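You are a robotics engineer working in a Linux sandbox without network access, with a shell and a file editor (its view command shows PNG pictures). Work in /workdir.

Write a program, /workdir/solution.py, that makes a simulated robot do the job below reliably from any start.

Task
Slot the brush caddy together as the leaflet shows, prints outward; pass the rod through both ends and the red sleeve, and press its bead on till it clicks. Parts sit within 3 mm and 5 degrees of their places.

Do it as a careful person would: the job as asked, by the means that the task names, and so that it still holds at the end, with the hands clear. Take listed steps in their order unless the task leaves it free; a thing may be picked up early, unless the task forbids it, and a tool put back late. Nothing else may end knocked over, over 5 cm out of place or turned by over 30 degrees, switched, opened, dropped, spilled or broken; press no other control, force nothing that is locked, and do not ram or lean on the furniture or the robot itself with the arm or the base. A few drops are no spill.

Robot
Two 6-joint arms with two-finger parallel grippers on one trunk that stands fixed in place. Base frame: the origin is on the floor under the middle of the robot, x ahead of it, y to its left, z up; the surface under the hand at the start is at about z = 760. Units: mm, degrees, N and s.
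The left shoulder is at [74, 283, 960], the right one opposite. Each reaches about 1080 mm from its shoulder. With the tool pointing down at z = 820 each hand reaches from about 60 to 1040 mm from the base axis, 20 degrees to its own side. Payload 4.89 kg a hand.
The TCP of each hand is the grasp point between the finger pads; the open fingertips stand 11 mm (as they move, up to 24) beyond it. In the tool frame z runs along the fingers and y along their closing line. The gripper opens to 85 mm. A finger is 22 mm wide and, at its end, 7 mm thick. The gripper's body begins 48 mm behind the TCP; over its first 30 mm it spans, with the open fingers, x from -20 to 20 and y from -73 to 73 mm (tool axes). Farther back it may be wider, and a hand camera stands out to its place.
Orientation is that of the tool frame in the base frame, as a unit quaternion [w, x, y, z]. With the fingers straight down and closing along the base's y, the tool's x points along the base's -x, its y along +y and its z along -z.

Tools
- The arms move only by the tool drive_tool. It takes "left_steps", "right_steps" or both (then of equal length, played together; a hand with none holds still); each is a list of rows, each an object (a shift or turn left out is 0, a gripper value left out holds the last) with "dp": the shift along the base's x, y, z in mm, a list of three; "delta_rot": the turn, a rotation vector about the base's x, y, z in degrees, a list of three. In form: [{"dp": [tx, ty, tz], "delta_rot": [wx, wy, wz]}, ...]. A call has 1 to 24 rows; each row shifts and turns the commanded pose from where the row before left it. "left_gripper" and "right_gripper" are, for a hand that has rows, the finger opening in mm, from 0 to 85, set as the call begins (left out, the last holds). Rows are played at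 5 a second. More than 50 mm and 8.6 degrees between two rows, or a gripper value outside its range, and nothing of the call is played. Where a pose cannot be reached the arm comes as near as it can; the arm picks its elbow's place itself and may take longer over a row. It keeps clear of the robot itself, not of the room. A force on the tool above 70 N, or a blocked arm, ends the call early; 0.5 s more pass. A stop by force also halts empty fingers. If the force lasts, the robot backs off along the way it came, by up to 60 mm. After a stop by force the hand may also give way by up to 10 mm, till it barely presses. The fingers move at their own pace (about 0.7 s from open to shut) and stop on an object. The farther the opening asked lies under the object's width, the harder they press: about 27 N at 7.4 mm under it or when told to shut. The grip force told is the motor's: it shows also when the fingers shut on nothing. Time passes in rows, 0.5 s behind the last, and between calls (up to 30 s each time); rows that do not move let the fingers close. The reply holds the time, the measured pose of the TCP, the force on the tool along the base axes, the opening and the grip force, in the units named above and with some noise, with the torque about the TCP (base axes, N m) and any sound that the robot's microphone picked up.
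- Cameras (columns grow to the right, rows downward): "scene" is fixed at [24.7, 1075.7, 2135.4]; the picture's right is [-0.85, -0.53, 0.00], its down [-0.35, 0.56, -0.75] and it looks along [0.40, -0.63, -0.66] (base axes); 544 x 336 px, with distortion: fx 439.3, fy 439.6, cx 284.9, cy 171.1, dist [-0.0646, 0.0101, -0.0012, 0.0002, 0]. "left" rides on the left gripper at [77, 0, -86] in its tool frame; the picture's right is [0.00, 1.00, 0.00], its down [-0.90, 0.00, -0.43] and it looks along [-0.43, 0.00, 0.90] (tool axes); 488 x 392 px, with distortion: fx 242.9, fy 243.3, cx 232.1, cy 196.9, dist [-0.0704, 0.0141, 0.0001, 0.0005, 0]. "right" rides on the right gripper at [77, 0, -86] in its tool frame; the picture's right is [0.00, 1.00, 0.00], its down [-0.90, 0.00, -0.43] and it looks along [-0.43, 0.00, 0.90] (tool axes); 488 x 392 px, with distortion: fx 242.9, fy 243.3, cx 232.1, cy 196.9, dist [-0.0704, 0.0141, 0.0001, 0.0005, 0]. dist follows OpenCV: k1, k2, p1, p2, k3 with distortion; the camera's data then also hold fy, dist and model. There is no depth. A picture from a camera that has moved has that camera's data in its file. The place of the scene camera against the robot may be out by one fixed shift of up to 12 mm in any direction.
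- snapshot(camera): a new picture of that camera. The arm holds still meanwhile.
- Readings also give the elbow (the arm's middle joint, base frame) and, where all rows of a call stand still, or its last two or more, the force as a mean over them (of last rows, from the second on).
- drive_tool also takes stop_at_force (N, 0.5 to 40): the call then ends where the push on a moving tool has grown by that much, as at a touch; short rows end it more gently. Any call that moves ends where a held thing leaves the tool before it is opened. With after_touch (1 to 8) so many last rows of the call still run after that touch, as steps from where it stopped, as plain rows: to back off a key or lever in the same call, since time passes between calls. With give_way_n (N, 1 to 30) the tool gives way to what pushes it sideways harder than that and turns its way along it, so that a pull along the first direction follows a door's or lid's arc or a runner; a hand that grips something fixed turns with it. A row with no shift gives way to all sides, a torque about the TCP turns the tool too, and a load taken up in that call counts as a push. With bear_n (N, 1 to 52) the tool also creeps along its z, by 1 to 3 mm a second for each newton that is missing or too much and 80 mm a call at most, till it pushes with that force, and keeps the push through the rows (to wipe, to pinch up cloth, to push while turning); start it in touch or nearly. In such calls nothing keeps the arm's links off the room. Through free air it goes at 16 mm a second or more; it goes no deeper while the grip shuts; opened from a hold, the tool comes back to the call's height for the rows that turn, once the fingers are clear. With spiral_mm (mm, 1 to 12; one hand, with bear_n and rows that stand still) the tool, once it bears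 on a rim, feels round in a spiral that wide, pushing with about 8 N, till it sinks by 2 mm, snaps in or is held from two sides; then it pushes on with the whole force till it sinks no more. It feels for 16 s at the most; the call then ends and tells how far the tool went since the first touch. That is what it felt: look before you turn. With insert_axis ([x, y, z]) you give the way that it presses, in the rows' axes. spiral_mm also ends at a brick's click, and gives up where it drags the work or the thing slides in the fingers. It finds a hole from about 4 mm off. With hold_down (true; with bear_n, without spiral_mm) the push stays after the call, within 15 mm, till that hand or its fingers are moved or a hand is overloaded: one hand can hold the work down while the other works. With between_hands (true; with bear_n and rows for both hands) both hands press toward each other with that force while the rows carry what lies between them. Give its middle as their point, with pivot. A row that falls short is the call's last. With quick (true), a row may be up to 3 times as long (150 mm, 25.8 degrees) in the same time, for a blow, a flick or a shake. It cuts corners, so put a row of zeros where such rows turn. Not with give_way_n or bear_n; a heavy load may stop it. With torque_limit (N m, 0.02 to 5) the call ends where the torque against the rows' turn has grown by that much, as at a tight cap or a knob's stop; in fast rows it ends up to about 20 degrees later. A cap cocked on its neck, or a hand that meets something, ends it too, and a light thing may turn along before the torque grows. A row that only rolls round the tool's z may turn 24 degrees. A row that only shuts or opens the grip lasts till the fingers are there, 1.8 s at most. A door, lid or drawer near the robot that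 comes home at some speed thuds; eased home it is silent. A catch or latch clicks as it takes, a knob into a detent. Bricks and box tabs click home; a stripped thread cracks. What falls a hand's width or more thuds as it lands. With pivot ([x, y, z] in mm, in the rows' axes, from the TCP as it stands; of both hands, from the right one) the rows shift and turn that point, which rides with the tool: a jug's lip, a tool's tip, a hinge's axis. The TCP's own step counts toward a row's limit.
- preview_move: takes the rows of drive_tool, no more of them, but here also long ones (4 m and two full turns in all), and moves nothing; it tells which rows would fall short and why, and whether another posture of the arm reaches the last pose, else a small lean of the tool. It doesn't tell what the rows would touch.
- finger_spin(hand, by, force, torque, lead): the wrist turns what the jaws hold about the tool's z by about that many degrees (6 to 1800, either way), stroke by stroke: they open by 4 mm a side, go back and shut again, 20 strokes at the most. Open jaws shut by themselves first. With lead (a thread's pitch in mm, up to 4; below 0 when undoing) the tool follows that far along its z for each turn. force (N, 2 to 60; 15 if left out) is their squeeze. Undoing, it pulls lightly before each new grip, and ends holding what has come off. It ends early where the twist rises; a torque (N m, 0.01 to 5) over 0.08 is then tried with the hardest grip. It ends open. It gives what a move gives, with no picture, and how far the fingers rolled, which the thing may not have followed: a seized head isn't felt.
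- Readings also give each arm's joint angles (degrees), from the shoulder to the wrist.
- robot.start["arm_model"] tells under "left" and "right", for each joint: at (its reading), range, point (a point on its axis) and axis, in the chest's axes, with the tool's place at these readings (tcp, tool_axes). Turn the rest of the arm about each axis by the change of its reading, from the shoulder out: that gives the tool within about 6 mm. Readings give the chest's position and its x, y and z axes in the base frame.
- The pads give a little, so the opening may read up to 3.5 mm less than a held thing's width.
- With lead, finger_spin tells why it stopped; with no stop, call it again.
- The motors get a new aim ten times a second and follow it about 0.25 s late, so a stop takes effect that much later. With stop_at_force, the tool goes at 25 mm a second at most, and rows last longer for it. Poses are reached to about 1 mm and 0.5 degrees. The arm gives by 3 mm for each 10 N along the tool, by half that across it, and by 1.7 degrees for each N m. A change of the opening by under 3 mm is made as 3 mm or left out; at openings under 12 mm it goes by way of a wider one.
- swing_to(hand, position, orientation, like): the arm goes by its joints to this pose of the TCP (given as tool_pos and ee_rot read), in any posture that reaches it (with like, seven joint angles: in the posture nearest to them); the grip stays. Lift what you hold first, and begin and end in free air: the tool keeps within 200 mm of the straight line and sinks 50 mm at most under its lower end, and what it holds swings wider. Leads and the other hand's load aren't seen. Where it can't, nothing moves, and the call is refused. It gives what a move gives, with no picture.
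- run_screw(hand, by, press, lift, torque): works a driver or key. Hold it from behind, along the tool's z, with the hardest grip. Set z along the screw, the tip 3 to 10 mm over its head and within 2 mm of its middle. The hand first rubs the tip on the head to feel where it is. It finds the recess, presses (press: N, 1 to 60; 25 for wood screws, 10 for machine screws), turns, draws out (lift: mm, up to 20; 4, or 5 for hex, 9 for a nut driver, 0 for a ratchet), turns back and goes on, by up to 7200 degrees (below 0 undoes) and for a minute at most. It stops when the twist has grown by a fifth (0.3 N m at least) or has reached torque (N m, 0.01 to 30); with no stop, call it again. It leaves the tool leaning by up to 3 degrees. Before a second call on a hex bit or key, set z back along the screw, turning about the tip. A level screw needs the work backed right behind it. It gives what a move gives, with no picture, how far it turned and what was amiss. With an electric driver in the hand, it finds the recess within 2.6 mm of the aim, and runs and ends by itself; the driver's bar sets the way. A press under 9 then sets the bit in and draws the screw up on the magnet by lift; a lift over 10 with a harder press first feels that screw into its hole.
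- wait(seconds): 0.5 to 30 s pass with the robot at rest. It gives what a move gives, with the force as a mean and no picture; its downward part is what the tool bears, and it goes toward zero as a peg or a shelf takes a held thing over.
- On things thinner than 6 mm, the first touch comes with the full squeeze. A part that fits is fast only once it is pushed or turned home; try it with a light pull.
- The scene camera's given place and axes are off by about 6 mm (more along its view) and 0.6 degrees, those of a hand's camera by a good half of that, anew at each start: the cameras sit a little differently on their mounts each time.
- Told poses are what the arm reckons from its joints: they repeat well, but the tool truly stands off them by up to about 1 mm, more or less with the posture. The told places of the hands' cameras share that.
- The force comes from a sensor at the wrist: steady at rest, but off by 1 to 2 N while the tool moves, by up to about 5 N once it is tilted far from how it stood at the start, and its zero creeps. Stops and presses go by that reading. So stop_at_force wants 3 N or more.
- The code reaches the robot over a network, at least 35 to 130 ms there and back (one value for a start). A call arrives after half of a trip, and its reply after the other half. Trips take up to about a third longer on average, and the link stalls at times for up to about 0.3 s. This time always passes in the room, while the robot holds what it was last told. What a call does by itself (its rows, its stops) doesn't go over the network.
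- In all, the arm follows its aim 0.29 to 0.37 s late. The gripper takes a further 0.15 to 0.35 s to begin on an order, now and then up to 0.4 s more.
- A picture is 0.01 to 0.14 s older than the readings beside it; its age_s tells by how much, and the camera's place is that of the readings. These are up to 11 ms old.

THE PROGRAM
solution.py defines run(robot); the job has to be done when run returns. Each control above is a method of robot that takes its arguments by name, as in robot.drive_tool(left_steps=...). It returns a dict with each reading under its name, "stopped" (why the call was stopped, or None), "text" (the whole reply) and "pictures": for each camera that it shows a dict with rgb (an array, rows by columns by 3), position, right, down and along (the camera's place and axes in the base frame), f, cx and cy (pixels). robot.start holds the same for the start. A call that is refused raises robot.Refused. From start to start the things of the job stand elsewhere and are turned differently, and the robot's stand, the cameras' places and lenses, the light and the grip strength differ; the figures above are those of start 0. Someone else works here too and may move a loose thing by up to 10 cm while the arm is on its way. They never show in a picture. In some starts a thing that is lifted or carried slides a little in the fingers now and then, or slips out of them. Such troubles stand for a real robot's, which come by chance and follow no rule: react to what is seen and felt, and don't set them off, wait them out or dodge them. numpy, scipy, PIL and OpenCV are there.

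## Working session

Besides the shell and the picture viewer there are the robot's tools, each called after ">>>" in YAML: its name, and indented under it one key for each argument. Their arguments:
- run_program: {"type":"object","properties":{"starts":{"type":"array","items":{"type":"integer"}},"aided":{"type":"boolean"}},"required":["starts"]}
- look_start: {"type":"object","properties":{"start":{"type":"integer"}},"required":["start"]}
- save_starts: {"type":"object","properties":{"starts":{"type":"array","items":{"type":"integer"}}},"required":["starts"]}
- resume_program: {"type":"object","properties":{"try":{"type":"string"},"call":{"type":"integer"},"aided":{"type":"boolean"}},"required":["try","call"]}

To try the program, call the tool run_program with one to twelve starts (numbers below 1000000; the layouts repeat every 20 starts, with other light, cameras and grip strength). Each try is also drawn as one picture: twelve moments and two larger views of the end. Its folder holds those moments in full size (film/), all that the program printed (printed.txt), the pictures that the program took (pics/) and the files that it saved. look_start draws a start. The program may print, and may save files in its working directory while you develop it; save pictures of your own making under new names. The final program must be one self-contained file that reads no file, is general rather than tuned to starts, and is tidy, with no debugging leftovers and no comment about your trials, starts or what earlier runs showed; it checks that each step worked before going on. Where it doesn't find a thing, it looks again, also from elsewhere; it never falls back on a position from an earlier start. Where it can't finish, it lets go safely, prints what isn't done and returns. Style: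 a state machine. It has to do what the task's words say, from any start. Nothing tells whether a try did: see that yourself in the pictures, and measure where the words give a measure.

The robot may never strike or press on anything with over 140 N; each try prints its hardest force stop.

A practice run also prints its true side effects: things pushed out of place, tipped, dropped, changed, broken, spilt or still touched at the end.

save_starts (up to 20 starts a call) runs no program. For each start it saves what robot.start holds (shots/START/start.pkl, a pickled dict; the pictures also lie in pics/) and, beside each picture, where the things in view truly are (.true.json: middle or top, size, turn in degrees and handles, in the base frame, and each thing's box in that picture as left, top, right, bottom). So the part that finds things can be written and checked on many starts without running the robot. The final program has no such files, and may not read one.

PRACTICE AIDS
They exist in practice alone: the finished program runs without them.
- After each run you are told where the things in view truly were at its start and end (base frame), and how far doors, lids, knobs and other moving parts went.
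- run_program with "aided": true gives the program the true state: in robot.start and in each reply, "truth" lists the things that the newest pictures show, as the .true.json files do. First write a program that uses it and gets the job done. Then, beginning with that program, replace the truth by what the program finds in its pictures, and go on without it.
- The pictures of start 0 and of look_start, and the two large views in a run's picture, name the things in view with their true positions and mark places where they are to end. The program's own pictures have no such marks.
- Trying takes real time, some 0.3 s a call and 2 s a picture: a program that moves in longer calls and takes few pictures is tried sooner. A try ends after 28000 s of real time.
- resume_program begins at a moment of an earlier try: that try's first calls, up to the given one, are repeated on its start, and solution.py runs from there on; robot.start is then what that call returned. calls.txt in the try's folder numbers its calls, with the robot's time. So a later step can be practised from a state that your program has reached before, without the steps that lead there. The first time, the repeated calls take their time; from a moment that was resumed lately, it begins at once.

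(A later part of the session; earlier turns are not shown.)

```bash
cd /workdir; cat src/f_job.py; cat dev/stub.py dev/hook.py dev/build.py
```

```text
# ---------------------------------------------------------------------------------------------------------------------
# The leaflet's steps, in the caddy's frame

class Step:
    """A plate's place, with the hand and fingertip pose that seat it and the stations from which to watch that.

    hover is the height over the place at which the plate is lined up, let_go the height at which it is let go, and
    skew the turn with which it is lowered between parts that leave it little room.
    """

    def __init__(self, name, kind, place, hand, fingertips, hover, stations, let_go=0.0, skew=0.0):
        self.name, self.kind, self.place, self.hand, self.stations = name, kind, place, hand, stations
        self.hover, self.let_go, self.skew = hover, let_go, skew
        self.grasp = inverse(place) @ shift(*place[:3, 3]) @ fingertips @ shift(z=-fingertip(PLY))


FROM_RIGHT = [(60, 30, 230), (40, 30, 230)]
FROM_LEFT = [(-30, 30, 240), (-50, 30, 240)]
PLATE_STEPS = [
    Step("left end", "end", frame(-X, Z, (0, END_Y, 0)), "left", shift(z=108) @ attitude(0), 16, FROM_RIGHT),
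    Step("right end", "end", frame(X, Z, (0, -END_Y, 0)), "left", shift(z=108) @ attitude(0), 16, FROM_RIGHT),
    Step("long divider", "long", frame(Y, Z), "right", shift(z=33) @ attitude(90, -5), 16, FROM_LEFT, skew=20),
    Step("near side", "side", frame(-Y, Z, (-SIDE_X, 0, 0)), "right", shift(z=36) @ attitude(90), 70, FROM_LEFT),
    Step("far side", "side", frame(Y, Z, (SIDE_X, 0, 0)), "right", shift(z=36) @ attitude(90), 70, FROM_LEFT),
    Step("left short divider", "short", frame(X, Z, (0, DIVIDER_Y, 0)), "left", shift(-14, 0, 44) @ attitude(0, 38),
         70, FROM_RIGHT, let_go=10),
    Step("middle short divider", "short", frame(X, Z), "left", shift(-22, 0, 34) @ attitude(0), 70, FROM_RIGHT),
    Step("right short divider", "short", frame(X, Z, (0, -DIVIDER_Y, 0)), "left", shift(-14, 0, 44) @ attitude(0, 38),
         70, FROM_RIGHT, let_go=10),
]
SLEEVE_PLACE = shift(z=HANDLE_Z) @ turn(x=-90)
ROD_PLACE = shift(0, -END_Y - PLY / 2 - 11.5, HANDLE_Z) @ turn(x=-90)
BEAD_PLACE = shift(0, END_Y + PLY / 2 + 11.5, HANDLE_Z) @ turn(z=180) @ turn(x=-90)
SLEEVE_GRASP = turn(x=90) @ shift(y=30) @ attitude(-90, 25) @ shift(z=-11)
ROD_GRASP = turn(x=90) @ shift(y=70) @ attitude(90, 30) @ shift(z=-11)
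BEAD_GRASP = turn(x=90) @ shift(y=-3) @ attitude(90) @ shift(z=-18.5)
ROUND_IN_HAND = [0.3, 2, 3, 3, 0.5, 0]
SLEEVE_HELD = [0.2, 1, 0.1, 1, 0.2, 0]
PLATE_IN_HAND = [3, 3, 0.3, 0.4, 0.4, 3]
SURVEY_STATIONS = [(480, 170, 1120), (620, 170, 1180), (380, 170, 1120), (520, 380, 1200)]
CALIBRATION_STATIONS = [(0, -15), (0, 20), (-80, 15), (40, 0)]


class Job(Bench):
    def __init__(self, robot):
        super().__init__(robot)
        self.robot = robot
        self.steps = list(PLATE_STEPS)
        self.part = None

    @property
    def step(self):
        return self.steps[0]

    @property
    def hand(self):
        return getattr(self, self.step.hand)

    def survey(self):
        for ahead, aside, height in SURVEY_STATIONS:
            for hand in (self.left, self.right):
                goal = shift(ahead, hand.side * aside, max(height, hand.aim[2, 3])) @ attitude(0, -10)
                hand.move(shift(z=goal[2, 3] - hand.aim[2, 3]) @ hand.aim, goal)
            for hand in (self.left, self.right):
                pose = find_floor(self.look(hand))
                if pose is not None:
                    self.caddy.put(pose)
                    return self.calibrate
        raise Setback("the caddy's floor is not to be seen")

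    def calibrate(self):
        views = []
        for hand in (self.left, self.right):
            self.park(hand)
        for hand in (self.left, self.right):
            for yaw, tilt in CALIBRATION_STATIONS:
                views.append(self.look_at(hand, self.at(), (hand.side * yaw, tilt, 310)))
            views.append(self.look_at(hand, self.at(0, hand.side * 250, 20), (0, 10, 330)))
            self.park(hand)
        mounts = {hand.mount: MOUNT_ERROR for hand in (self.left, self.right)}
        self.measure(views, {**mounts, self.caddy: [5, 5, 5, 0.3, 0.3, 3]}, (16, 8, 4, 2))
        dev_find_parts(self)
        self.measure(views, {**mounts, **{part: LOOSE for part in self.parts}}, (5, 3, 2))
        return self.choose

    def choose(self):
        if not self.steps:
            return self.take_sleeve
        loose = [part for part in self.parts if part.kind == self.step.kind and part.parent is None]
        self.part = min(loose, key=lambda part: part.pose[0, 3])
        return self.pick

    def grip(self, hand, part, grasps, opening, width, approach=50.0):
        """Take the part by the best of the grasps, after a last look at it."""
        self.park(self.other(hand), far=hand.side * (part.middle - self.at())[1] < -100) if not self.other(hand).load else None
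        grasp = min(grasps, key=lambda g: abs(lean_and_yaw(part.pose @ g)[3] + hand.side * 30))
        hand.set_gap(opening)
        self.travel(hand, shift(z=approach) @ part.pose @ grasp)
        found = self.measure([self.look(hand)], {part: [1, 1, 1, 1, 1, 1 * part.is_plate]}, (5, 3, 2))
        if support(found, part)[0] < 0.55:
            raise Setback(f"the {part.kind} is not where it was")
        goal = part.pose @ grasp
        hand.move(shift(z=approach) @ goal)
        if hand.feel(-approach * Z, 6, stride=5.0) > 2:
            raise Setback(f"the fingers met something above the {part.kind}")
        hand.set_gap(0)
        hand.move(hand.aim)
        if abs(hand.gap - width) > 3.5:
            raise Setback(f"the fingers missed the {part.kind}")
        part.put(hand.tool.pose @ inverse(grasp), hand.tool)
        hand.load = part

    def pick(self):
        flips = [np.eye(4)] if self.step.kind in ("end", "side") else [np.eye(4), turn(y=180)]
        part, hand = self.part, self.hand
        flip = min(flips, key=lambda f: abs(lean_and_yaw(part.pose @ f @ self.step.grasp)[3] + hand.side * 30))
        part.put(part.pose @ flip)
        self.grip(hand, part, [self.step.grasp], 26, PLY)
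        hand.move(shift(z=RACK_HEIGHT + 13) @ hand.aim, stride=12.0)
        return self.carry

    def carry(self):
        step, hand = self.step, self.hand
        hover = self.caddy.pose @ shift(z=step.hover) @ step.place
        holder = inverse(hand.load.relative)
        self.travel(hand, hover @ shift(y=25 if not step.skew else 0) @ turn(y=step.skew) @ holder)
        hand.move(hover @ holder, stride=10.0)
        return self.line_up

    def line_up(self):
        step, hand, eye = self.step, self.hand, self.other(self.hand)
        hover = shift(z=step.hover) @ step.place
        watch = self.look_at(eye, self.at(*hover[:3, 3]) + 15 * Z, *step.stations)
        for _ in range(3):
            self.measure([self.look(hand), watch], {self.part: PLATE_IN_HAND})
            away, turned = difference(self.part.pose, self.caddy.pose @ hover)
            self.nudge(hand, self.caddy.pose @ hover)
            if away < 1.2 and turned < 0.8:
                break
            watch = self.look(eye)
        return self.insert

    def insert(self):
        step, hand = self.step, self.hand
        left = hand.feel(-(step.hover - step.let_go + 1) * Z, 7)
        print(step.name, "left", left, hand.force)
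        if left > 3:
            hand.move(shift(z=step.hover - step.let_go + 1 - left) @ hand.aim, stride=10.0)
            self.tries = getattr(self, "tries", 0) + 1
            if self.tries > 4:
                raise Setback("stuck")
            return self.line_up
        hand.release(15)
        hand.move(shift(z=60) @ hand.aim, stride=15.0)
        self.part.put(self.caddy.pose @ step.place, self.caddy)
        return self.check

    def check(self):
        step, hand = self.step, self.hand
        self.measure([self.look(hand), self.look(self.other(hand))], {self.part: LOOSE})
        print(step.name, np.round(self.part.relative[:3, 3] - step.place[:3, 3], 1), np.round(rotation_between(step.place, self.part.relative), 1))
        self.steps.pop(0)
        return self.choose

    def named(self, kind):
        return next(part for part in self.parts if part.kind == kind)

    def take_sleeve(self):
        sleeve, hand = self.named("sleeve"), self.left
        rod = sleeve
        rod.put(shift(*rod.pose[:3, 3]) @ frame(unit(np.cross(rod.pose[:3, 2], Z)), np.cross(rod.pose[:3, 2], unit(np.cross(rod.pose[:3, 2], Z)))))
        self.grip(hand, sleeve, [SLEEVE_GRASP], 42, 22)
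        hand.move(shift(z=30) @ hand.aim, stride=12.0)
        return self.hold_sleeve

    def hold_sleeve(self):
        sleeve, hand, eye = self.named("sleeve"), self.left, self.right
        self.travel(hand, self.caddy.pose @ shift(z=36) @ SLEEVE_PLACE @ inverse(sleeve.relative))
        watch = self.look_at(eye, self.at(0, -20, HANDLE_Z), (25, 35, 230))
        self.measure([self.look(hand), watch], {sleeve: ROUND_IN_HAND})
        self.nudge(hand, self.caddy.pose @ shift(z=36) @ SLEEVE_PLACE)
        print("left", hand.feel(-36 * Z, 4))
        for _ in range(1):
            self.measure([self.look(hand), self.look(eye)], {sleeve: SLEEVE_HELD})
            print(difference(sleeve.pose, self.caddy.pose @ SLEEVE_PLACE))
            self.nudge(hand, self.caddy.pose @ SLEEVE_PLACE)
        return self.take_rod

    def take_rod(self):
        rod, hand = self.named("rod"), self.right
        rod.put(shift(*rod.pose[:3, 3]) @ frame(unit(np.cross(rod.pose[:3, 2], Z)), np.cross(rod.pose[:3, 2], unit(np.cross(rod.pose[:3, 2], Z)))))
        self.grip(hand, rod, [ROD_GRASP], 30, 10)
        hand.move(shift(z=30) @ hand.aim, stride=12.0)
        return self.start_rod

    def start_rod(self):
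        rod, hand = self.named("rod"), self.right
        ready = shift(y=-ROD_TIP + 11 - 6) @ ROD_PLACE
        self.travel(hand, self.caddy.pose @ shift(y=-25) @ ready @ inverse(rod.relative))
        for back in (25, 0):
            self.measure([self.look(hand), self.look(self.left)], {rod: ROUND_IN_HAND, self.named("sleeve"): SLEEVE_HELD})
            self.nudge(hand, self.caddy.pose @ ready)
        along = self.caddy.pose[:3, 1]
        for way in (30, 70):
            left = hand.feel(way * along, 4, stride=1.5 if way < 40 else 4.0)
            print("left", left, hand.force)
            if left > 2:
                raise Setback("rod stuck")
        hand.release(30)
        hand.move(shift(z=50) @ hand.aim)
        return self.push_rod

    def push_rod(self):
        rod, hand = self.named("rod"), self.right
        watch = self.look_at(hand, self.at(0, -130, HANDLE_Z), (20, 20, 230))
        self.measure([self.look(self.left), watch], {rod: [1, 1, 3, 1, 1, 0], self.named("sleeve"): SLEEVE_HELD})
        hand.set_gap(0)
        head = apply(rod.pose, [0, 0, -11])
        along = self.caddy.pose[:3, 1]
        self.travel(hand, shift(*head - (PAD_HALF_WIDTH + 6) * along) @ attitude(90) @ shift(z=-8))
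        way = along @ (apply(self.caddy.pose @ ROD_PLACE, [0, 0, -11]) - head) + 6 - 1
        print("left", hand.feel((way - 22) * along, 4, stride=4.0), hand.force)
        print("left", hand.feel(22 * along, 4), hand.force)
        rod.put(self.caddy.pose @ ROD_PLACE, self.caddy)
        self.left.release(40).put(self.caddy.pose @ SLEEVE_PLACE, self.caddy)
        self.left.move(shift(z=50) @ self.left.aim)
        hand.move(shift(*-15 * along) @ hand.aim)
        self.measure([self.look(self.left), self.look(hand)], {rod: [1, 1, 3, 1, 1, 0], self.named("sleeve"): [1, 1, 3, 1, 1, 0]})
        return self.take_bead

    def take_bead(self):
        bead, hand = self.named("bead"), self.left
        bead.put(shift(*bead.pose[:3, 3]) @ frame(unit(np.cross(bead.pose[:3, 2], Z)), np.cross(bead.pose[:3, 2], unit(np.cross(bead.pose[:3, 2], Z)))))
        self.grip(hand, bead, [BEAD_GRASP], 40, 22)
        self.look(hand)
        hand.move(shift(z=30) @ hand.aim, stride=12.0)
        return self.offer_bead

    def offer_bead(self):
        bead, rod, hand, eye = self.named("bead"), self.named("rod"), self.left, self.right
        self.travel(hand, self.caddy.pose @ shift(y=24) @ BEAD_PLACE @ inverse(bead.relative))
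        watch = self.look_at(eye, self.at(0, 90, HANDLE_Z), (10, 45, 200), (20, 35, 220))
        for _ in range(2):
            self.measure([self.look(hand), watch], {bead: ROUND_IN_HAND, rod: [0.5, 0.5, 2, 0.3, 0.3, 0]})
            self.nudge(hand, shift(*apply(rod.pose, [0, 0, ROD_TIP + 11 + 4]) - self.at(*BEAD_PLACE[:3, 3])) @ self.caddy.pose @ BEAD_PLACE)
            watch = self.look(eye)
        eye.set_gap(0)
        along = self.caddy.pose[:3, 1]
        head = apply(rod.pose, [0, 0, -11])
        self.travel(eye, shift(*head - (PAD_HALF_WIDTH + 6) * along) @ attitude(90) @ shift(z=-8))
        eye.feel(5.5 * along, 3)
        return self.press_bead

    def press_bead(self):
        hand, eye = self.left, self.right
        along = self.caddy.pose[:3, 1]
        print("left", hand.feel(-13 * along, 3, stride=1.0))
        stand, starts = eye.tool.local[:3, 3].copy(), (hand.aim, eye.aim)
        for k in range(14):
            rows, hand.aim = hand.rows([shift(*-0.8 * along) @ hand.aim])
            back, eye.aim = eye.rows([shift(*0.45 * along * (abs(hand.force[1]) > 2)) @ eye.aim])
            reply = self.robot.drive_tool(left_steps=rows, right_steps=back)
            hand.read(reply), eye.read(reply)
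            print(k, hand.tool.local[1, 3].round(1), hand.force, eye.tool.local[1, 3].round(1))
            if abs(hand.force[1]) > 30 or "heard" in reply["text"]:
                break
        rows, hand.aim = hand.rows([hand.tool.local])
        back, eye.aim = eye.rows([shift(*-0.5 * along) @ eye.tool.local])
        reply = self.robot.drive_tool(left_steps=rows, right_steps=back)
        hand.read(reply), eye.read(reply)
        hand.release(40)
        hand.move(shift(*15 * along) @ hand.aim)
        eye.move(shift(*-15 * along) @ eye.aim)
        self.park(hand)
        self.look_at(eye, self.at(0, 0, HANDLE_Z), (0, 45, 220))
        self.park(eye)
        return None


def run(robot):
    job = Job(robot)
    state = job.survey
    while state:
        try:
            state = state()
        except Setback as setback:
            print("SETBACK in", state.__name__, setback.args[0], job.left.aim[:3, 3] - job.at(), job.right.aim[:3, 3] - job.at())
            hand = job.hand if job.steps else job.right if "rod" in state.__name__ else job.left
            spot = hand.aim[:3, 3].copy()
            spot[2] = job.board + 20
            held = hand.load
            if held or job.other(hand).load:
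                job.look(hand)
                job.look(job.other(hand))
                return
            hand.move(shift(z=60) @ hand.aim)
            job.park(job.other(hand), far=True)
            for station in ((0, -15, 300), (hand.side * -60, 20, 300)):
                job.look_at(hand, spot, station)
            job.park(hand)
            if not job.steps:
                return
            job.parts.remove(job.part)
            job.steps.pop(0)
            state = job.choose

def dev_find_floor(job):
    t=[t for t in job.robot.start["truth"]["things"] if t["name"]=="caddy floor"] if isinstance(job.robot.start["truth"],dict) else [t for t in job.robot.start["truth"] if t["name"]=="caddy floor"]
    job.caddy.put(shift(*t[0]["centre"])@shift(z=6))
def dev_find_parts(job):
    c=job.at();P=frame(-Y,Z)
    for k,p in [('end',(20,205,811)),('end',(80,205,811)),('long',(5,-260,811)),('side',(55,-260,800)),('side',(105,-260,800)),('short',(-40,340,800)),('short',(15,340,800)),('short',(70,340,800))]:
        job.parts.append(Part(k,shift(c[0]+p[0],c[1]+p[1],p[2])@P))
    job.parts+=[Part('sleeve',shift(c[0]-48,c[1]-260,825)@turn(x=-90)),Part('rod',shift(c[0]-100.5,c[1]-349,826)@turn(x=-90)),Part('bead',shift(c[0]-55,c[1]+202,825)@turn(x=90))]

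# ---- development hook
import pickle as _pk, time as _tm, io as _io, sys as _sys, base64 as _b64, traceback as _tb, zlib as _zl
np.set_printoptions(precision=2,suppress=True,linewidth=200)
class _Rec:
    def __init__(s,robot):
        s._r=robot; s.start=robot.start; s.Refused=robot.Refused; s.log=[('start',{},robot.start)]; s.n=0; s.t=0
    def __getattr__(s,name):
        def call(**kw):
            s.n+=1
            try: r=getattr(s._r,name)(**kw)
            except s.Refused as e:
                s.log.append((name,kw,str(e))); raise
            s.log.append((name,kw,r)); s.t=r.get('time',s.t)
            if r.get('stopped') and 'as much as was asked' not in r['stopped']: print('   #%d stopped: %s'%(s.n,r['stopped']))
            for k in r:
                if 'sound' in k or 'heard' in k: print('   #%d %s: %s'%(s.n,k,r[k]))
            return r
        return call
class _P(_pk.Pickler):
    def persistent_id(s,o):
        if isinstance(o,_Rec): return 'robot'
        if isinstance(o,type) and globals().get(o.__name__) is o and o.__module__==__name__: return 'g:'+o.__name__
        if isinstance(o,Shape):
            for k,v in SHAPES.items():
                if v is o: return 's:'+k
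        if isinstance(o,Step): return 'p:'+o.name
class _U(_pk.Unpickler):
    def persistent_load(s,p):
        if p=='robot': return s.robot
        if p[0]=='g': return globals()[p[2:]]
        if p[0]=='s': return SHAPES[p[2:]]
        if p[0]=='p': return [x for v in globals().values() for x in (v if isinstance(v,list) else [v]) if isinstance(x,Step) and x.name==p[2:]][0]
_measure=Bench.measure
def _m(self,views,subjects,*a,**k):
    before={n:n.relative for n in subjects}
    f=_measure(self,views,subjects,*a,**k)
    out=[]
    for n in subjects:
        d=inverse(before[n])@n.relative
        out.append('%s d%s r%s %s'%(getattr(n,'kind','node'),d[:3,3].round(1),Rotation.from_matrix(d[:3,:3]).as_rotvec(degrees=True).round(1),
          ' '.join('%.2f/%d'%support(f,n,v) for v in views[:3]) if isinstance(n,Part) else ''))
    _m.k=getattr(_m,'k',0)+1
    print('   M%d #%d'%(_m.k,self.left.robot.n),'\n      '.join(out),'| floor %.2f/%d'%support(f,self.floor))
    if 'DEV_SHOW' in globals(): DEV_SHOW(_m.k,views,f,self)
    return f
Bench.measure=_m
def _wrap(name):
    f=getattr(Job,name)
    def g(self):
        r=self.left.robot
        print('[%s] #%d t=%.0f cpu=%.0f'%(name,r.n,r.t,_tm.process_time()))
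        try:
            b=_io.BytesIO();_P(b).dump((name,{k:v for k,v in self.__dict__.items()}));r.states[r.n]=r.states.get(r.n) or b.getvalue()
        except Exception as e: print('nopickle',e)
        return f(self)
    g.__name__=name
    setattr(Job,name,g)
for _n,_f in list(vars(Job).items()):
    if callable(_f) and not _n.startswith('_') and _f.__code__.co_argcount==1 and _n not in getattr(Job,'HELPERS',('work',)): _wrap(_n)
_run=run
def run(robot):
    r=_Rec(robot); r.states=globals()['_states']={}
    try:
        if DEV_STATE:
            u=_U(_io.BytesIO(_zl.decompress(_b64.b64decode(DEV_STATE))));u.robot=r;name,d=u.load();r.n=DEV_CALL
            def init(self,robot):
                self.__dict__.update(d); self.survey=getattr(self,DEV_ENTRY or name)
                if DEV_ENTRY:
                    for h in (self.left,self.right): h.read(robot.start); h.aim=h.tool.local.copy()
            Job.__init__=init
        _run(r)
    except Exception: print(_tb.format_exc())
    finally:
        print('END #%d t=%.0f cpu=%.0f'%(r.n,r.t,_tm.process_time()))
        if 'DEV_SHOW' not in globals(): _pk.dump(dict(log=r.log,states=r.states,state=DEV_STATE,call=DEV_CALL,entry=DEV_ENTRY),open('rec.pkl','wb'))
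import sys,glob,pickle,base64,zlib,os
# build.py [final | dev [RUN CALL [ENTRY]]]
def source(): return ''.join(open(f).read() for f in sorted(glob.glob('/workdir/src/*.py')))
def dev(state='',call=0,entry=''):
    return source()+(open('/workdir/dev/stub.py').read() if os.path.exists('/workdir/dev/stub.py') else '')+'\nDEV_STATE=%r\nDEV_CALL=%d\nDEV_ENTRY=%r\n'%(state,call,entry)+open('/workdir/dev/hook.py').read()
if __name__=='__main__':
    a=sys.argv[1:]
    if a and a[0]=='final': s=source()
    elif len(a)>1:
        d=glob.glob('/workdir/runs/%s*'%a[1])[0]; st=(pickle.load(open(d+'/states.pkl','rb')) if os.path.exists(d+'/states.pkl') else pickle.load(open(d+'/rec.pkl','rb'))['states'])[int(a[2])]
        s=dev(base64.b64encode(zlib.compress(st)).decode(),int(a[2]),a[3] if len(a)>3 else '')
    else: s=dev()
    compile(s,'solution.py','exec'); open('/workdir/solution.py','w').write(s); print(len(s.splitlines()),'lines')
```

```bash
cd /workdir; cat dev/replay.py dev/vis.py dev/calls.py dev/pics.py dev/seg.py dev/arm.py; ls runs; ls runs/013_start3*; ls shots | head -30
```

```text
import sys,glob,pickle,numpy as np,base64,zlib
sys.path.insert(0,'/workdir/dev'); import build,vis
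# replay.py RUN [from=CALL] [show=k,k] [stop=k] [crop=..] [sc=..]
o=dict(a.split('=') for a in sys.argv[2:]); run=glob.glob('/workdir/runs/%s*'%sys.argv[1])[0]
R=pickle.load(open(run+'/rec.pkl','rb')); log=R['log']; state,call,entry=R['state'],R['call'],R['entry']
if 'from' in o:
    n=int(o['from']); log=[log[0]]+log[1+n-call:]; call=n; entry=''; state=base64.b64encode(zlib.compress(R['states'][n])).decode()
class Done(BaseException): pass
class Robot:
    class Refused(Exception): pass
    start=log[0][2]; i=0
    def __getattr__(s,name):
        def f(**kw):
            s.i+=1
            if s.i>=len(log) or log[s.i][0]!=name: print('replay diverges at',s.i+call,name); raise Done
            if isinstance(log[s.i][2],str): raise s.Refused(log[s.i][2])
            return log[s.i][2]
        return f
G=vis.G; G['__name__']='sol'; ims=[]; show=[int(k) for k in o.get('show','').split(',') if k]
def DEV_SHOW(k,views,found,job):
    if k in show:
        for v in views: ims.append(vis.overlay(v,found,sc=float(o.get('sc',2)),crop=int(o.get('crop',0)),gain=float(o.get('gain',1.2))))
    G['last']=(views,found,job)
    if k>=int(o.get('stop',max(show) if show else 1e9)): raise Done
G['DEV_SHOW']=DEV_SHOW
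open('/tmp/sol_replay.py','w').write(build.dev(state,call,entry))
exec(compile(build.dev(state,call,entry),'/tmp/sol_replay.py','exec'),G)
if 'pre' in o: exec(open(o['pre']).read(),G)
try: G['run'](Robot())
except Done: pass
if ims: vis.sheet(ims,int(o.get('cols',2)))
if 'post' in o: exec(open(o['post']).read(),G)
if 'save' in o: pickle.dump(G['_states'],open(run+'/states.pkl','wb'))
import sys,pickle,numpy as np,cv2,glob
G={}
def load(upto='z'):
    src=''.join(open(f).read() for f in sorted(glob.glob('/workdir/src/*.py')) if f.split('/')[-1][0]<=upto)
    exec(compile(src,'all','exec'),G); return G
def overlay(view,found,sc=3,crop=None,gain=1.0):
    im=cv2.resize(np.clip(view.rgb*gain,0,255).astype(np.uint8),None,fx=sc,fy=sc,interpolation=cv2.INTER_CUBIC)
    allp=[]
    for c in found:
        if c.view is not view: continue
        px=view.project(G['apply'](c.body.pose,c.points))[0]; m,t,_,_=c.residuals(1.5); allp.append(px)
        for p,tt,w in zip(px,t,c.weights):
            col=(0,255,0) if tt>.5 else (255,0,255)
            if w<.3: col=(0,160,255)
            cv2.circle(im,tuple(np.round(((p+.5)*sc-.5)).astype(int)),1 if sc>=3 else 0,col,-1)
    if crop and allp:
        a=np.vstack(allp);lo=np.maximum(a.min(0)-crop,0)*sc;hi=(a.max(0)+crop)*sc
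        im=im[int(lo[1]):int(hi[1]),int(lo[0]):int(hi[0])]
    return np.ascontiguousarray(im[::-1,::-1])
def sheet(ims,cols,path='/tmp/a.png'):
    rows=[]
    for i in range(0,len(ims),cols):
        r=ims[i:i+cols];h=max(x.shape[0] for x in r)
        rows.append(np.hstack([np.pad(x,((0,h-x.shape[0]+3),(0,3),(0,0))) for x in r]))
    w=max(r.shape[1] for r in rows)
    cv2.imwrite(path,np.vstack([np.pad(r,((0,0),(0,w-r.shape[1]),(0,0))) for r in rows])[...,::-1])
def rectv(v,T,ur,vr,sc,outl=(),gain=1.2):
    U,W=np.meshgrid(np.arange(ur[0],ur[1],1/sc),np.arange(vr[1],vr[0],-1/sc))
    im=np.clip(v.sample(v.project(G['apply'](T,np.stack([U,W,0*U],-1)))[0],interpolation=cv2.INTER_CUBIC)*gain,0,255).astype(np.uint8)
    for o in outl:
        o=np.array(o,float)
        for a,b in zip(o,np.roll(o,-1,0)):
            for t in np.linspace(0,1,max(2,int(np.linalg.norm(b-a)*.7))):
                p=a+(b-a)*t;cv2.circle(im,(int(round((p[0]-ur[0])*sc)),int(round((vr[1]-p[1])*sc))),1,(0,255,0),-1)
    return im
def face(v,b,sc=5,gain=1.2,ur=None,vr=None):
    e=G['apply'](G['inverse'](b.pose),v.pose[:3,3]);s=b.shape
    return rectv(v,b.pose@G['shift'](0,0,np.sign(e[2])*s.half),ur or (s.low[0]-6,s.high[0]+6),vr or (s.low[1]-6,s.high[1]+6),sc,s.outlines,gain)
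import sys,glob,pickle,numpy as np
np.set_printoptions(precision=1,suppress=True,linewidth=200)
R=pickle.load(open(glob.glob('/workdir/runs/%s*'%sys.argv[1])[0]+'/rec.pkl','rb'));a,b=int(sys.argv[2]),int(sys.argv[3])
for i,(n,kw,r) in enumerate(R['log']):
    i+=R['call']
    if not a<=i<=b or n=='start': continue
    if isinstance(r,str): print(i,n,'REFUSED',r);continue
    if n in('snapshot','preview_move'):
        if len(sys.argv)>4: print(i,n,kw.get('camera',''),r['text'][:300] if n!='snapshot' else '')
        continue
    for h in('left','right'):
        if h+'_steps' in kw or n=='wait':
            st=kw.get(h+'_steps',[])
            print(i,h[0],len(st),np.sum([s['dp'] for s in st],0),{k:v for k,v in kw.items() if 'steps' not in k},'t',r['time'],r[h+'_tool_pos'],'F',r[h+'_wrist_force'],'gap',r[h+'_finger_gap'],r[h+'_finger_force'],(r['stopped'] or '')[:60])
    if len(sys.argv)>4 and sys.argv[4]=='t': print(r['text'])
import sys,glob,pickle,numpy as np,cv2
sys.path.insert(0,'/workdir/dev'); from vis import sheet
# pics.py RUN first last [scale cols]
R=pickle.load(open(glob.glob('/workdir/runs/%s*'%sys.argv[1])[0]+'/rec.pkl','rb'));a,b=int(sys.argv[2]),int(sys.argv[3]);sc=float(sys.argv[4]) if len(sys.argv)>4 else 1;ims=[]
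for i,(n,kw,r) in enumerate(R['log']):
    if n=='snapshot' and a<=i+R['call']<=b:
        im=cv2.resize(np.ascontiguousarray(r['pictures'][kw['camera']]['rgb'][::-1,::-1]),None,fx=sc,fy=sc,interpolation=cv2.INTER_CUBIC);cv2.putText(im,'%d %s'%(i+R['call'],kw['camera']),(4,14),0,.5,(255,255,0));ims.append(im)
sheet(ims,int(sys.argv[5]) if len(sys.argv)>5 else 4)
_acc={}
def DEV_SHOW(k,views,found,job):
    if k<2: return
    for c in found:
        if not isinstance(c.body.shape,Slab): continue
        m,t,rates,w=c.residuals(1.2); sh=c.body.shape; P=c.body.pose
        for oi,o in enumerate(sh.outlines):
            for j,(a,b) in enumerate(zip(o,np.roll(o,-1,0))):
                L=np.linalg.norm(b-a); d=(b-a)/L; n=np.array([d[1],-d[0]]); q=c.points[:,:2]-a
                sel=(np.abs(q@n)<.05)&(q@d>0.2)&(q@d<L-.2)&(np.abs(c.points[:,2])>sh.half-.1)&(t>.3)&(c.weights>.5)
                r=rates[sel]@(P[:3,:3]@[*n,0]); ok=np.abs(r)>.6
                _acc.setdefault((c.body.kind,oi,j,tuple(a.round(1).tolist()),tuple(b.round(1).tolist())),[]).extend((m[sel][ok]/r[ok]).tolist())
import sys,pickle; sys.path.insert(0,'dev')
from vis import *
globals().update(load('a'))
from scipy.optimize import least_squares
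S=pickle.load(open('shots/0/start.pkl','rb')); M=S['arm_model']; chest=np.array(S['chest position'])
def fk(h,q):
    m=M[h];T=np.eye(4);pts=[]
    for p,ax,at,a in zip(m['point'],m['axis'],m['at'],q):
        p=np.array(p);pts.append(apply(T,p)+chest)
        T=T@shift(*p)@turn(*np.array(ax)*(a-at))@shift(*-p)
    tool=shift(*m['tcp']);tool[:3,:3]=np.array(m['tool_axes']).T
    tool=shift(*chest)@T@tool
    return tool,np.array(pts+[tool[:3,3]])
def ik(h,goal):
    q0=np.array(M[h]['at'],float);q0[-1]+=lean_and_yaw(goal)[3]*(1 if h=='left' else -1)
    free=[0,1,3,4,5,6]
    def full(x): q=q0.copy();q[free]=x;return q
    def r(x): T=fk(h,full(x))[0];return np.r_[T[:3,3]-goal[:3,3],5*rotation_between(goal,T)]
    s=least_squares(r,q0[free]);return full(s.x),s.cost
def chain(h,goal):
    q,c=ik(h,goal);p=fk(h,q)[1];return np.vstack([np.linspace(a,b,12) for a,b in zip(p,p[1:])]),q,c
from scipy.spatial.distance import cdist
np.set_printoptions(precision=0,suppress=True,linewidth=200)
if __name__=='__main__':
  for park in [(-20,-400,260),(60,-400,260),(-150,-420,260),(-20,-420,400),(100,-400,400),(-200,-400,400),(100,-350,300),(-20,-420,500)]:
    out=[]
    for fx,fy in [(420,20),(420,-80),(620,20),(620,-130),(470,-80)]:
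        f=np.array([fx,fy,812.])
        R,qr,cr=chain('right',shift(*f+park)@attitude())
        d=[]
        for z in (23,110):
            L,ql,cl=chain('left',shift(*f+(-48,-232,z))@attitude(-90)); d.append(cdist(L,R).min())
        out.append((int(min(d)),int(R[:,1].min()-fy),int(cr+cl)))
    print(park,out)
  for fx,fy in [(420,20),(420,-80),(620,20),(620,-130),(470,-80)]:
        f=np.array([fx,fy,812.]);print(chain('left',shift(*f+(-48,-232,23))@attitude(-90))[1], chain('right',shift(*f+(-100,-284,24))@attitude(90,30))[0][:,1].min()-fy)
002_start0
003_start0
004_start0
005_start0
006_start0
007_start1
008_start1
009_start1
010_start1
011_start1
012_start1
013_start0
013_start10
013_start13
013_start17
013_start2
013_start3
013_start4
013_start5
013_start6
013_start7
013_start8
013_start9
calls.txt
film
film.png
pics
printed.txt
rec.pkl
solution.py
0
1
10
11
12
13
14
15
16
17
18
19
2
3
4
5
6
7
8
9
```

View /workdir/start0/pics/000_scene.png

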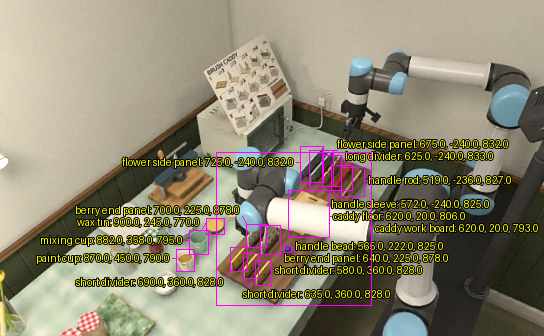

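```bash
cd /workdir; for s in 0 2 3 17; do echo == $s; tail -n 16 runs/013_start$s/printed.txt | cut -c1-200; done
```

```text
== 0
      sleeve d[-0.1  0.7 -0. ] r[-0.3  0.   0. ] 0.00/0 0.90/129 | floor 0.81/236
   M36 #296 rod d[-0.1  0.1  0. ] r[ 0.  0. -0.] 0.80/310 0.00/0
      sleeve d[ 0.   0.1 -0. ] r[-0.  0.  0.] 0.00/0 0.92/128 | floor 0.82/219
left -0.40072554763251106 [ 1.  -0.3  0.2]
left -0.0003161390522350874 [ 0.8 -0.1  0.1]
[push_rod] #301 t=464 cpu=33
   M37 #306 rod d[-0.4  1.6  0. ] r[ 0.4  0.1 -0. ] 0.86/8 0.95/282
      sleeve d[ 0.1 -0.6  0. ] r[ 0.3  0.  -0. ] 0.86/133 0.89/168 | floor 0.81/473
left -0.34210351887879176 [ 0.  -0.4 -0.2]
left -0.4930923615822243 [ 0.5 -0.4 -0.3]
   M38 #316 rod d[ 0.1  0.1 -0.5] r[-0.3  0.1 -0. ] 0.78/59 0.00/0
      sleeve d[-0.2  3.9 -0.4] r[-0.7  0.1  0. ] 0.87/299 0.00/0 | floor 0.80/341
[take_bead] #316 t=488 cpu=35
   M39 #321 bead d[ 0.   0.5 -0.1] r[0.2 0.2 0. ] 0.89/113 | floor 0.59/158
SETBACK in take_bead the fingers missed the bead [-54.25 204.38  30.99] [ -19.32 -300.01  260.07]
END #337 t=519 cpu=36
== 2
      sleeve d[-0.1  0.8 -0. ] r[-0.5  0.  -0. ] 0.00/0 0.92/151 | floor 0.81/275
   M43 #313 rod d[ 0.  -0.1 -0. ] r[-0.  0.  0.] 0.75/323 0.51/2
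      sleeve d[-0. -0. -0.] r[0. 0. 0.] 0.00/0 0.92/150 | floor 0.83/242
left -0.20165109140355522 [-0.3 -0.4 -1.4]
left 0.6964022934267401 [-0.6  0.1 -1.2]
[push_rod] #318 t=451 cpu=36
   M44 #323 rod d[-0.7  2.1 -0.6] r[ 0.6  0.5 -0. ] 0.65/9 0.93/286
      sleeve d[ 0.  -0.4  0. ] r[ 0.3  0.1 -0. ] 0.90/153 0.87/142 | floor 0.84/417
left 0.27940830325160865 [-0.8 -0.8 -0.7]
left -0.06538743100093392 [-0.4 -0.9 -0.6]
   M45 #333 rod d[-0.   0.  -0.9] r[-0.1 -0.  -0. ] 0.81/63 0.00/0
      sleeve d[-0.   3.1 -0.6] r[-0.5  0.1  0. ] 0.84/314 0.00/0 | floor 0.71/365
[take_bead] #333 t=474 cpu=37
   M46 #338 bead d[-0.2  0.4 -0.1] r[0.2 0.2 0. ] 0.87/110 | floor 0.68/169
SETBACK in take_bead the fingers missed the bead [-54.44 204.53  31.3 ] [ -21.04 -300.35  259.49]
END #354 t=504 cpu=38
== 3
   M38 #305 rod d[-0.6  1.3 -0.4] r[ 0.5  0.3 -0. ] 0.00/0 0.93/282
      sleeve d[ 0.1  0.1 -0. ] r[-0.  0. -0.] 0.89/142 0.88/146 | floor 0.85/475
left 62.71111308584295 [ 0.7  0.  -0.3]
left 0.4997564744631056 [ 0.6 -1.  -0.3]
   M39 #315 rod d[ 0.  -0.1 -0. ] r[ 0.4 -0.  -0. ] 0.14/45 0.00/0
      sleeve d[1.5 0.7 0.7] r[ 0.5  0.8 -0. ] 0.44/317 0.00/0 | floor 0.72/197
[take_bead] #315 t=457 cpu=36
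   M40 #320 bead d[-0.3  0.4 -0.1] r[0.2 0.1 0. ] 0.89/105 | floor 0.59/166
[offer_bead] #326 t=471 cpu=36
   M41 #333 bead d[-0.1  1.8 -0.7] r[ 0.  -0.1 -0. ] 0.90/84 0.81/35
      rod d[ 0.3 -0.1  0.3] r[ 0.2  0.2 -0. ] 0.38/40 0.27/76 | floor 0.85/899
   M42 #336 bead d[0.1 0.1 0.2] r[ 0.3 -0.  -0. ] 0.93/84 0.85/22
      rod d[ 0.  -0.2  1.7] r[ 0.2  0.1 -0. ] 0.58/16 0.37/74 | floor 0.86/900
   #341 stopped: stopped in row 19 (right hand): the force on the tool passed its limit at 70 N (the readings are from after the stop); the commanded pose is now the measured one
SETBACK in offer_bead the right hand did not get there: stopped in row 19 (right hand): the force on the tool passed its limit at 70 N (the readings are from after the stop); the commanded pose is now
END #343 t=489 cpu=38
== 17
   M3 #45 end d[-0.1  0.7 -0.2] r[ 0.1 -0.1  0. ] 0.95/287 | floor 0.94/223
[carry] #50 t=65 cpu=4
[line_up] #53 t=70 cpu=5
   M4 #57 end d[-0.9 -1.2 -0.1] r[ 0.1 -0.2 -0.3] 0.86/298 0.72/783 | floor 0.91/1767
   M5 #60 end d[ 0.1 -0.1 -0. ] r[-0.  -0.   0.1] 0.88/298 0.74/786 | floor 0.91/1767
[insert] #61 t=76 cpu=5
left end left 1.5433746944001996 [-0.3 -0.1  0.6]
[check] #64 t=82 cpu=5
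   M6 #66 end d[ 0.   1.1 -0.7] r[ 0.2 -0.1 -0.3] 0.89/278 0.77/833 | floor 0.89/1835
left end [-0.  -0.7  1.1] [-0.2 -0.3 -0.1]
[choose] #66 t=82 cpu=5
[pick] #66 t=82 cpu=5
   M7 #72 end d[0.1 0.7 0.1] r[-0.3 -0.1  0.7] 0.95/284 | floor 0.80/350
[carry] #77 t=98 cpu=6
SETBACK in carry the left hand has no clear way [ 79.78 205.05 173.67] [ -21.49 -300.34  259.72]
END #80 t=98 cpu=7
```

```bash
cd /workdir; python dev/pics.py 013_start3 1 41 1 4; cat shots/0/pics/*left.true.json | head -c 1500; ls shots/0/pics
```

```text
{"time_s": 0.0, "things": [{"name": "berry end panel", "centre": [700.0, 225.0, 878.0], "size": [120.0, 6.0, 156.0], "yaw": -90.0, "tilt": 0, "foot_top_z": [800.0, 956.0], "box": [91, 192, 193, 260]}, {"name": "berry end panel", "centre": [640.0, 225.0, 878.0], "size": [120.0, 6.0, 156.0], "yaw": -90.0, "tilt": 0, "foot_top_z": [800.0, 956.0], "box": [77, 153, 190, 207]}, {"name": "long divider", "centre": [625.0, -240.0, 833.0], "size": [162.0, 6.0, 67.0], "yaw": -90.0, "tilt": 0, "foot_top_z": [800.0, 867.0]}, {"name": "flower side panel", "centre": [725.0, -240.0, 832.0], "size": [204.0, 6.0, 64.0], "yaw": -90.0, "tilt": 0, "foot_top_z": [800.0, 864.0]}, {"name": "flower side panel", "centre": [675.0, -240.0, 832.0], "size": [204.0, 6.0, 64.0], "yaw": -90.0, "tilt": 0, "foot_top_z": [800.0, 864.0]}, {"name": "short divider", "centre": [690.0, 360.0, 828.0], "size": [82.0, 6.0, 56.0], "yaw": -90.0, "tilt": 0, "foot_top_z": [800.0, 856.0], "box": [213, 183, 277, 204]}, {"name": "short divider", "centre": [635.0, 360.0, 828.0], "size": [82.0, 6.0, 56.0], "yaw": -90.0, "tilt": 0, "foot_top_z": [800.0, 856.0], "box": [212, 147, 281, 164]}, {"name": "short divider", "centre": [580.0, 360.0, 828.0], "size": [82.0, 6.0, 56.0], "yaw": -90.0, "tilt": 0, "foot_top_z":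 [800.0, 856.0], "box": [210, 105, 285, 116]}, {"name": "handle sleeve", "centre": [572.0, -240.0, 825.0], "size": [22.0, 22.0, 161.0], "yaw": 5.0, "tilt": 90, "foot_top_z": [814.0, 836.0]}, {"name": "handle rod", "centr000_left.json
000_left.png
000_left.true.json
000_right.json
000_right.png
000_right.true.json
000_scene.json
000_scene.png
000_scene.true.json
```

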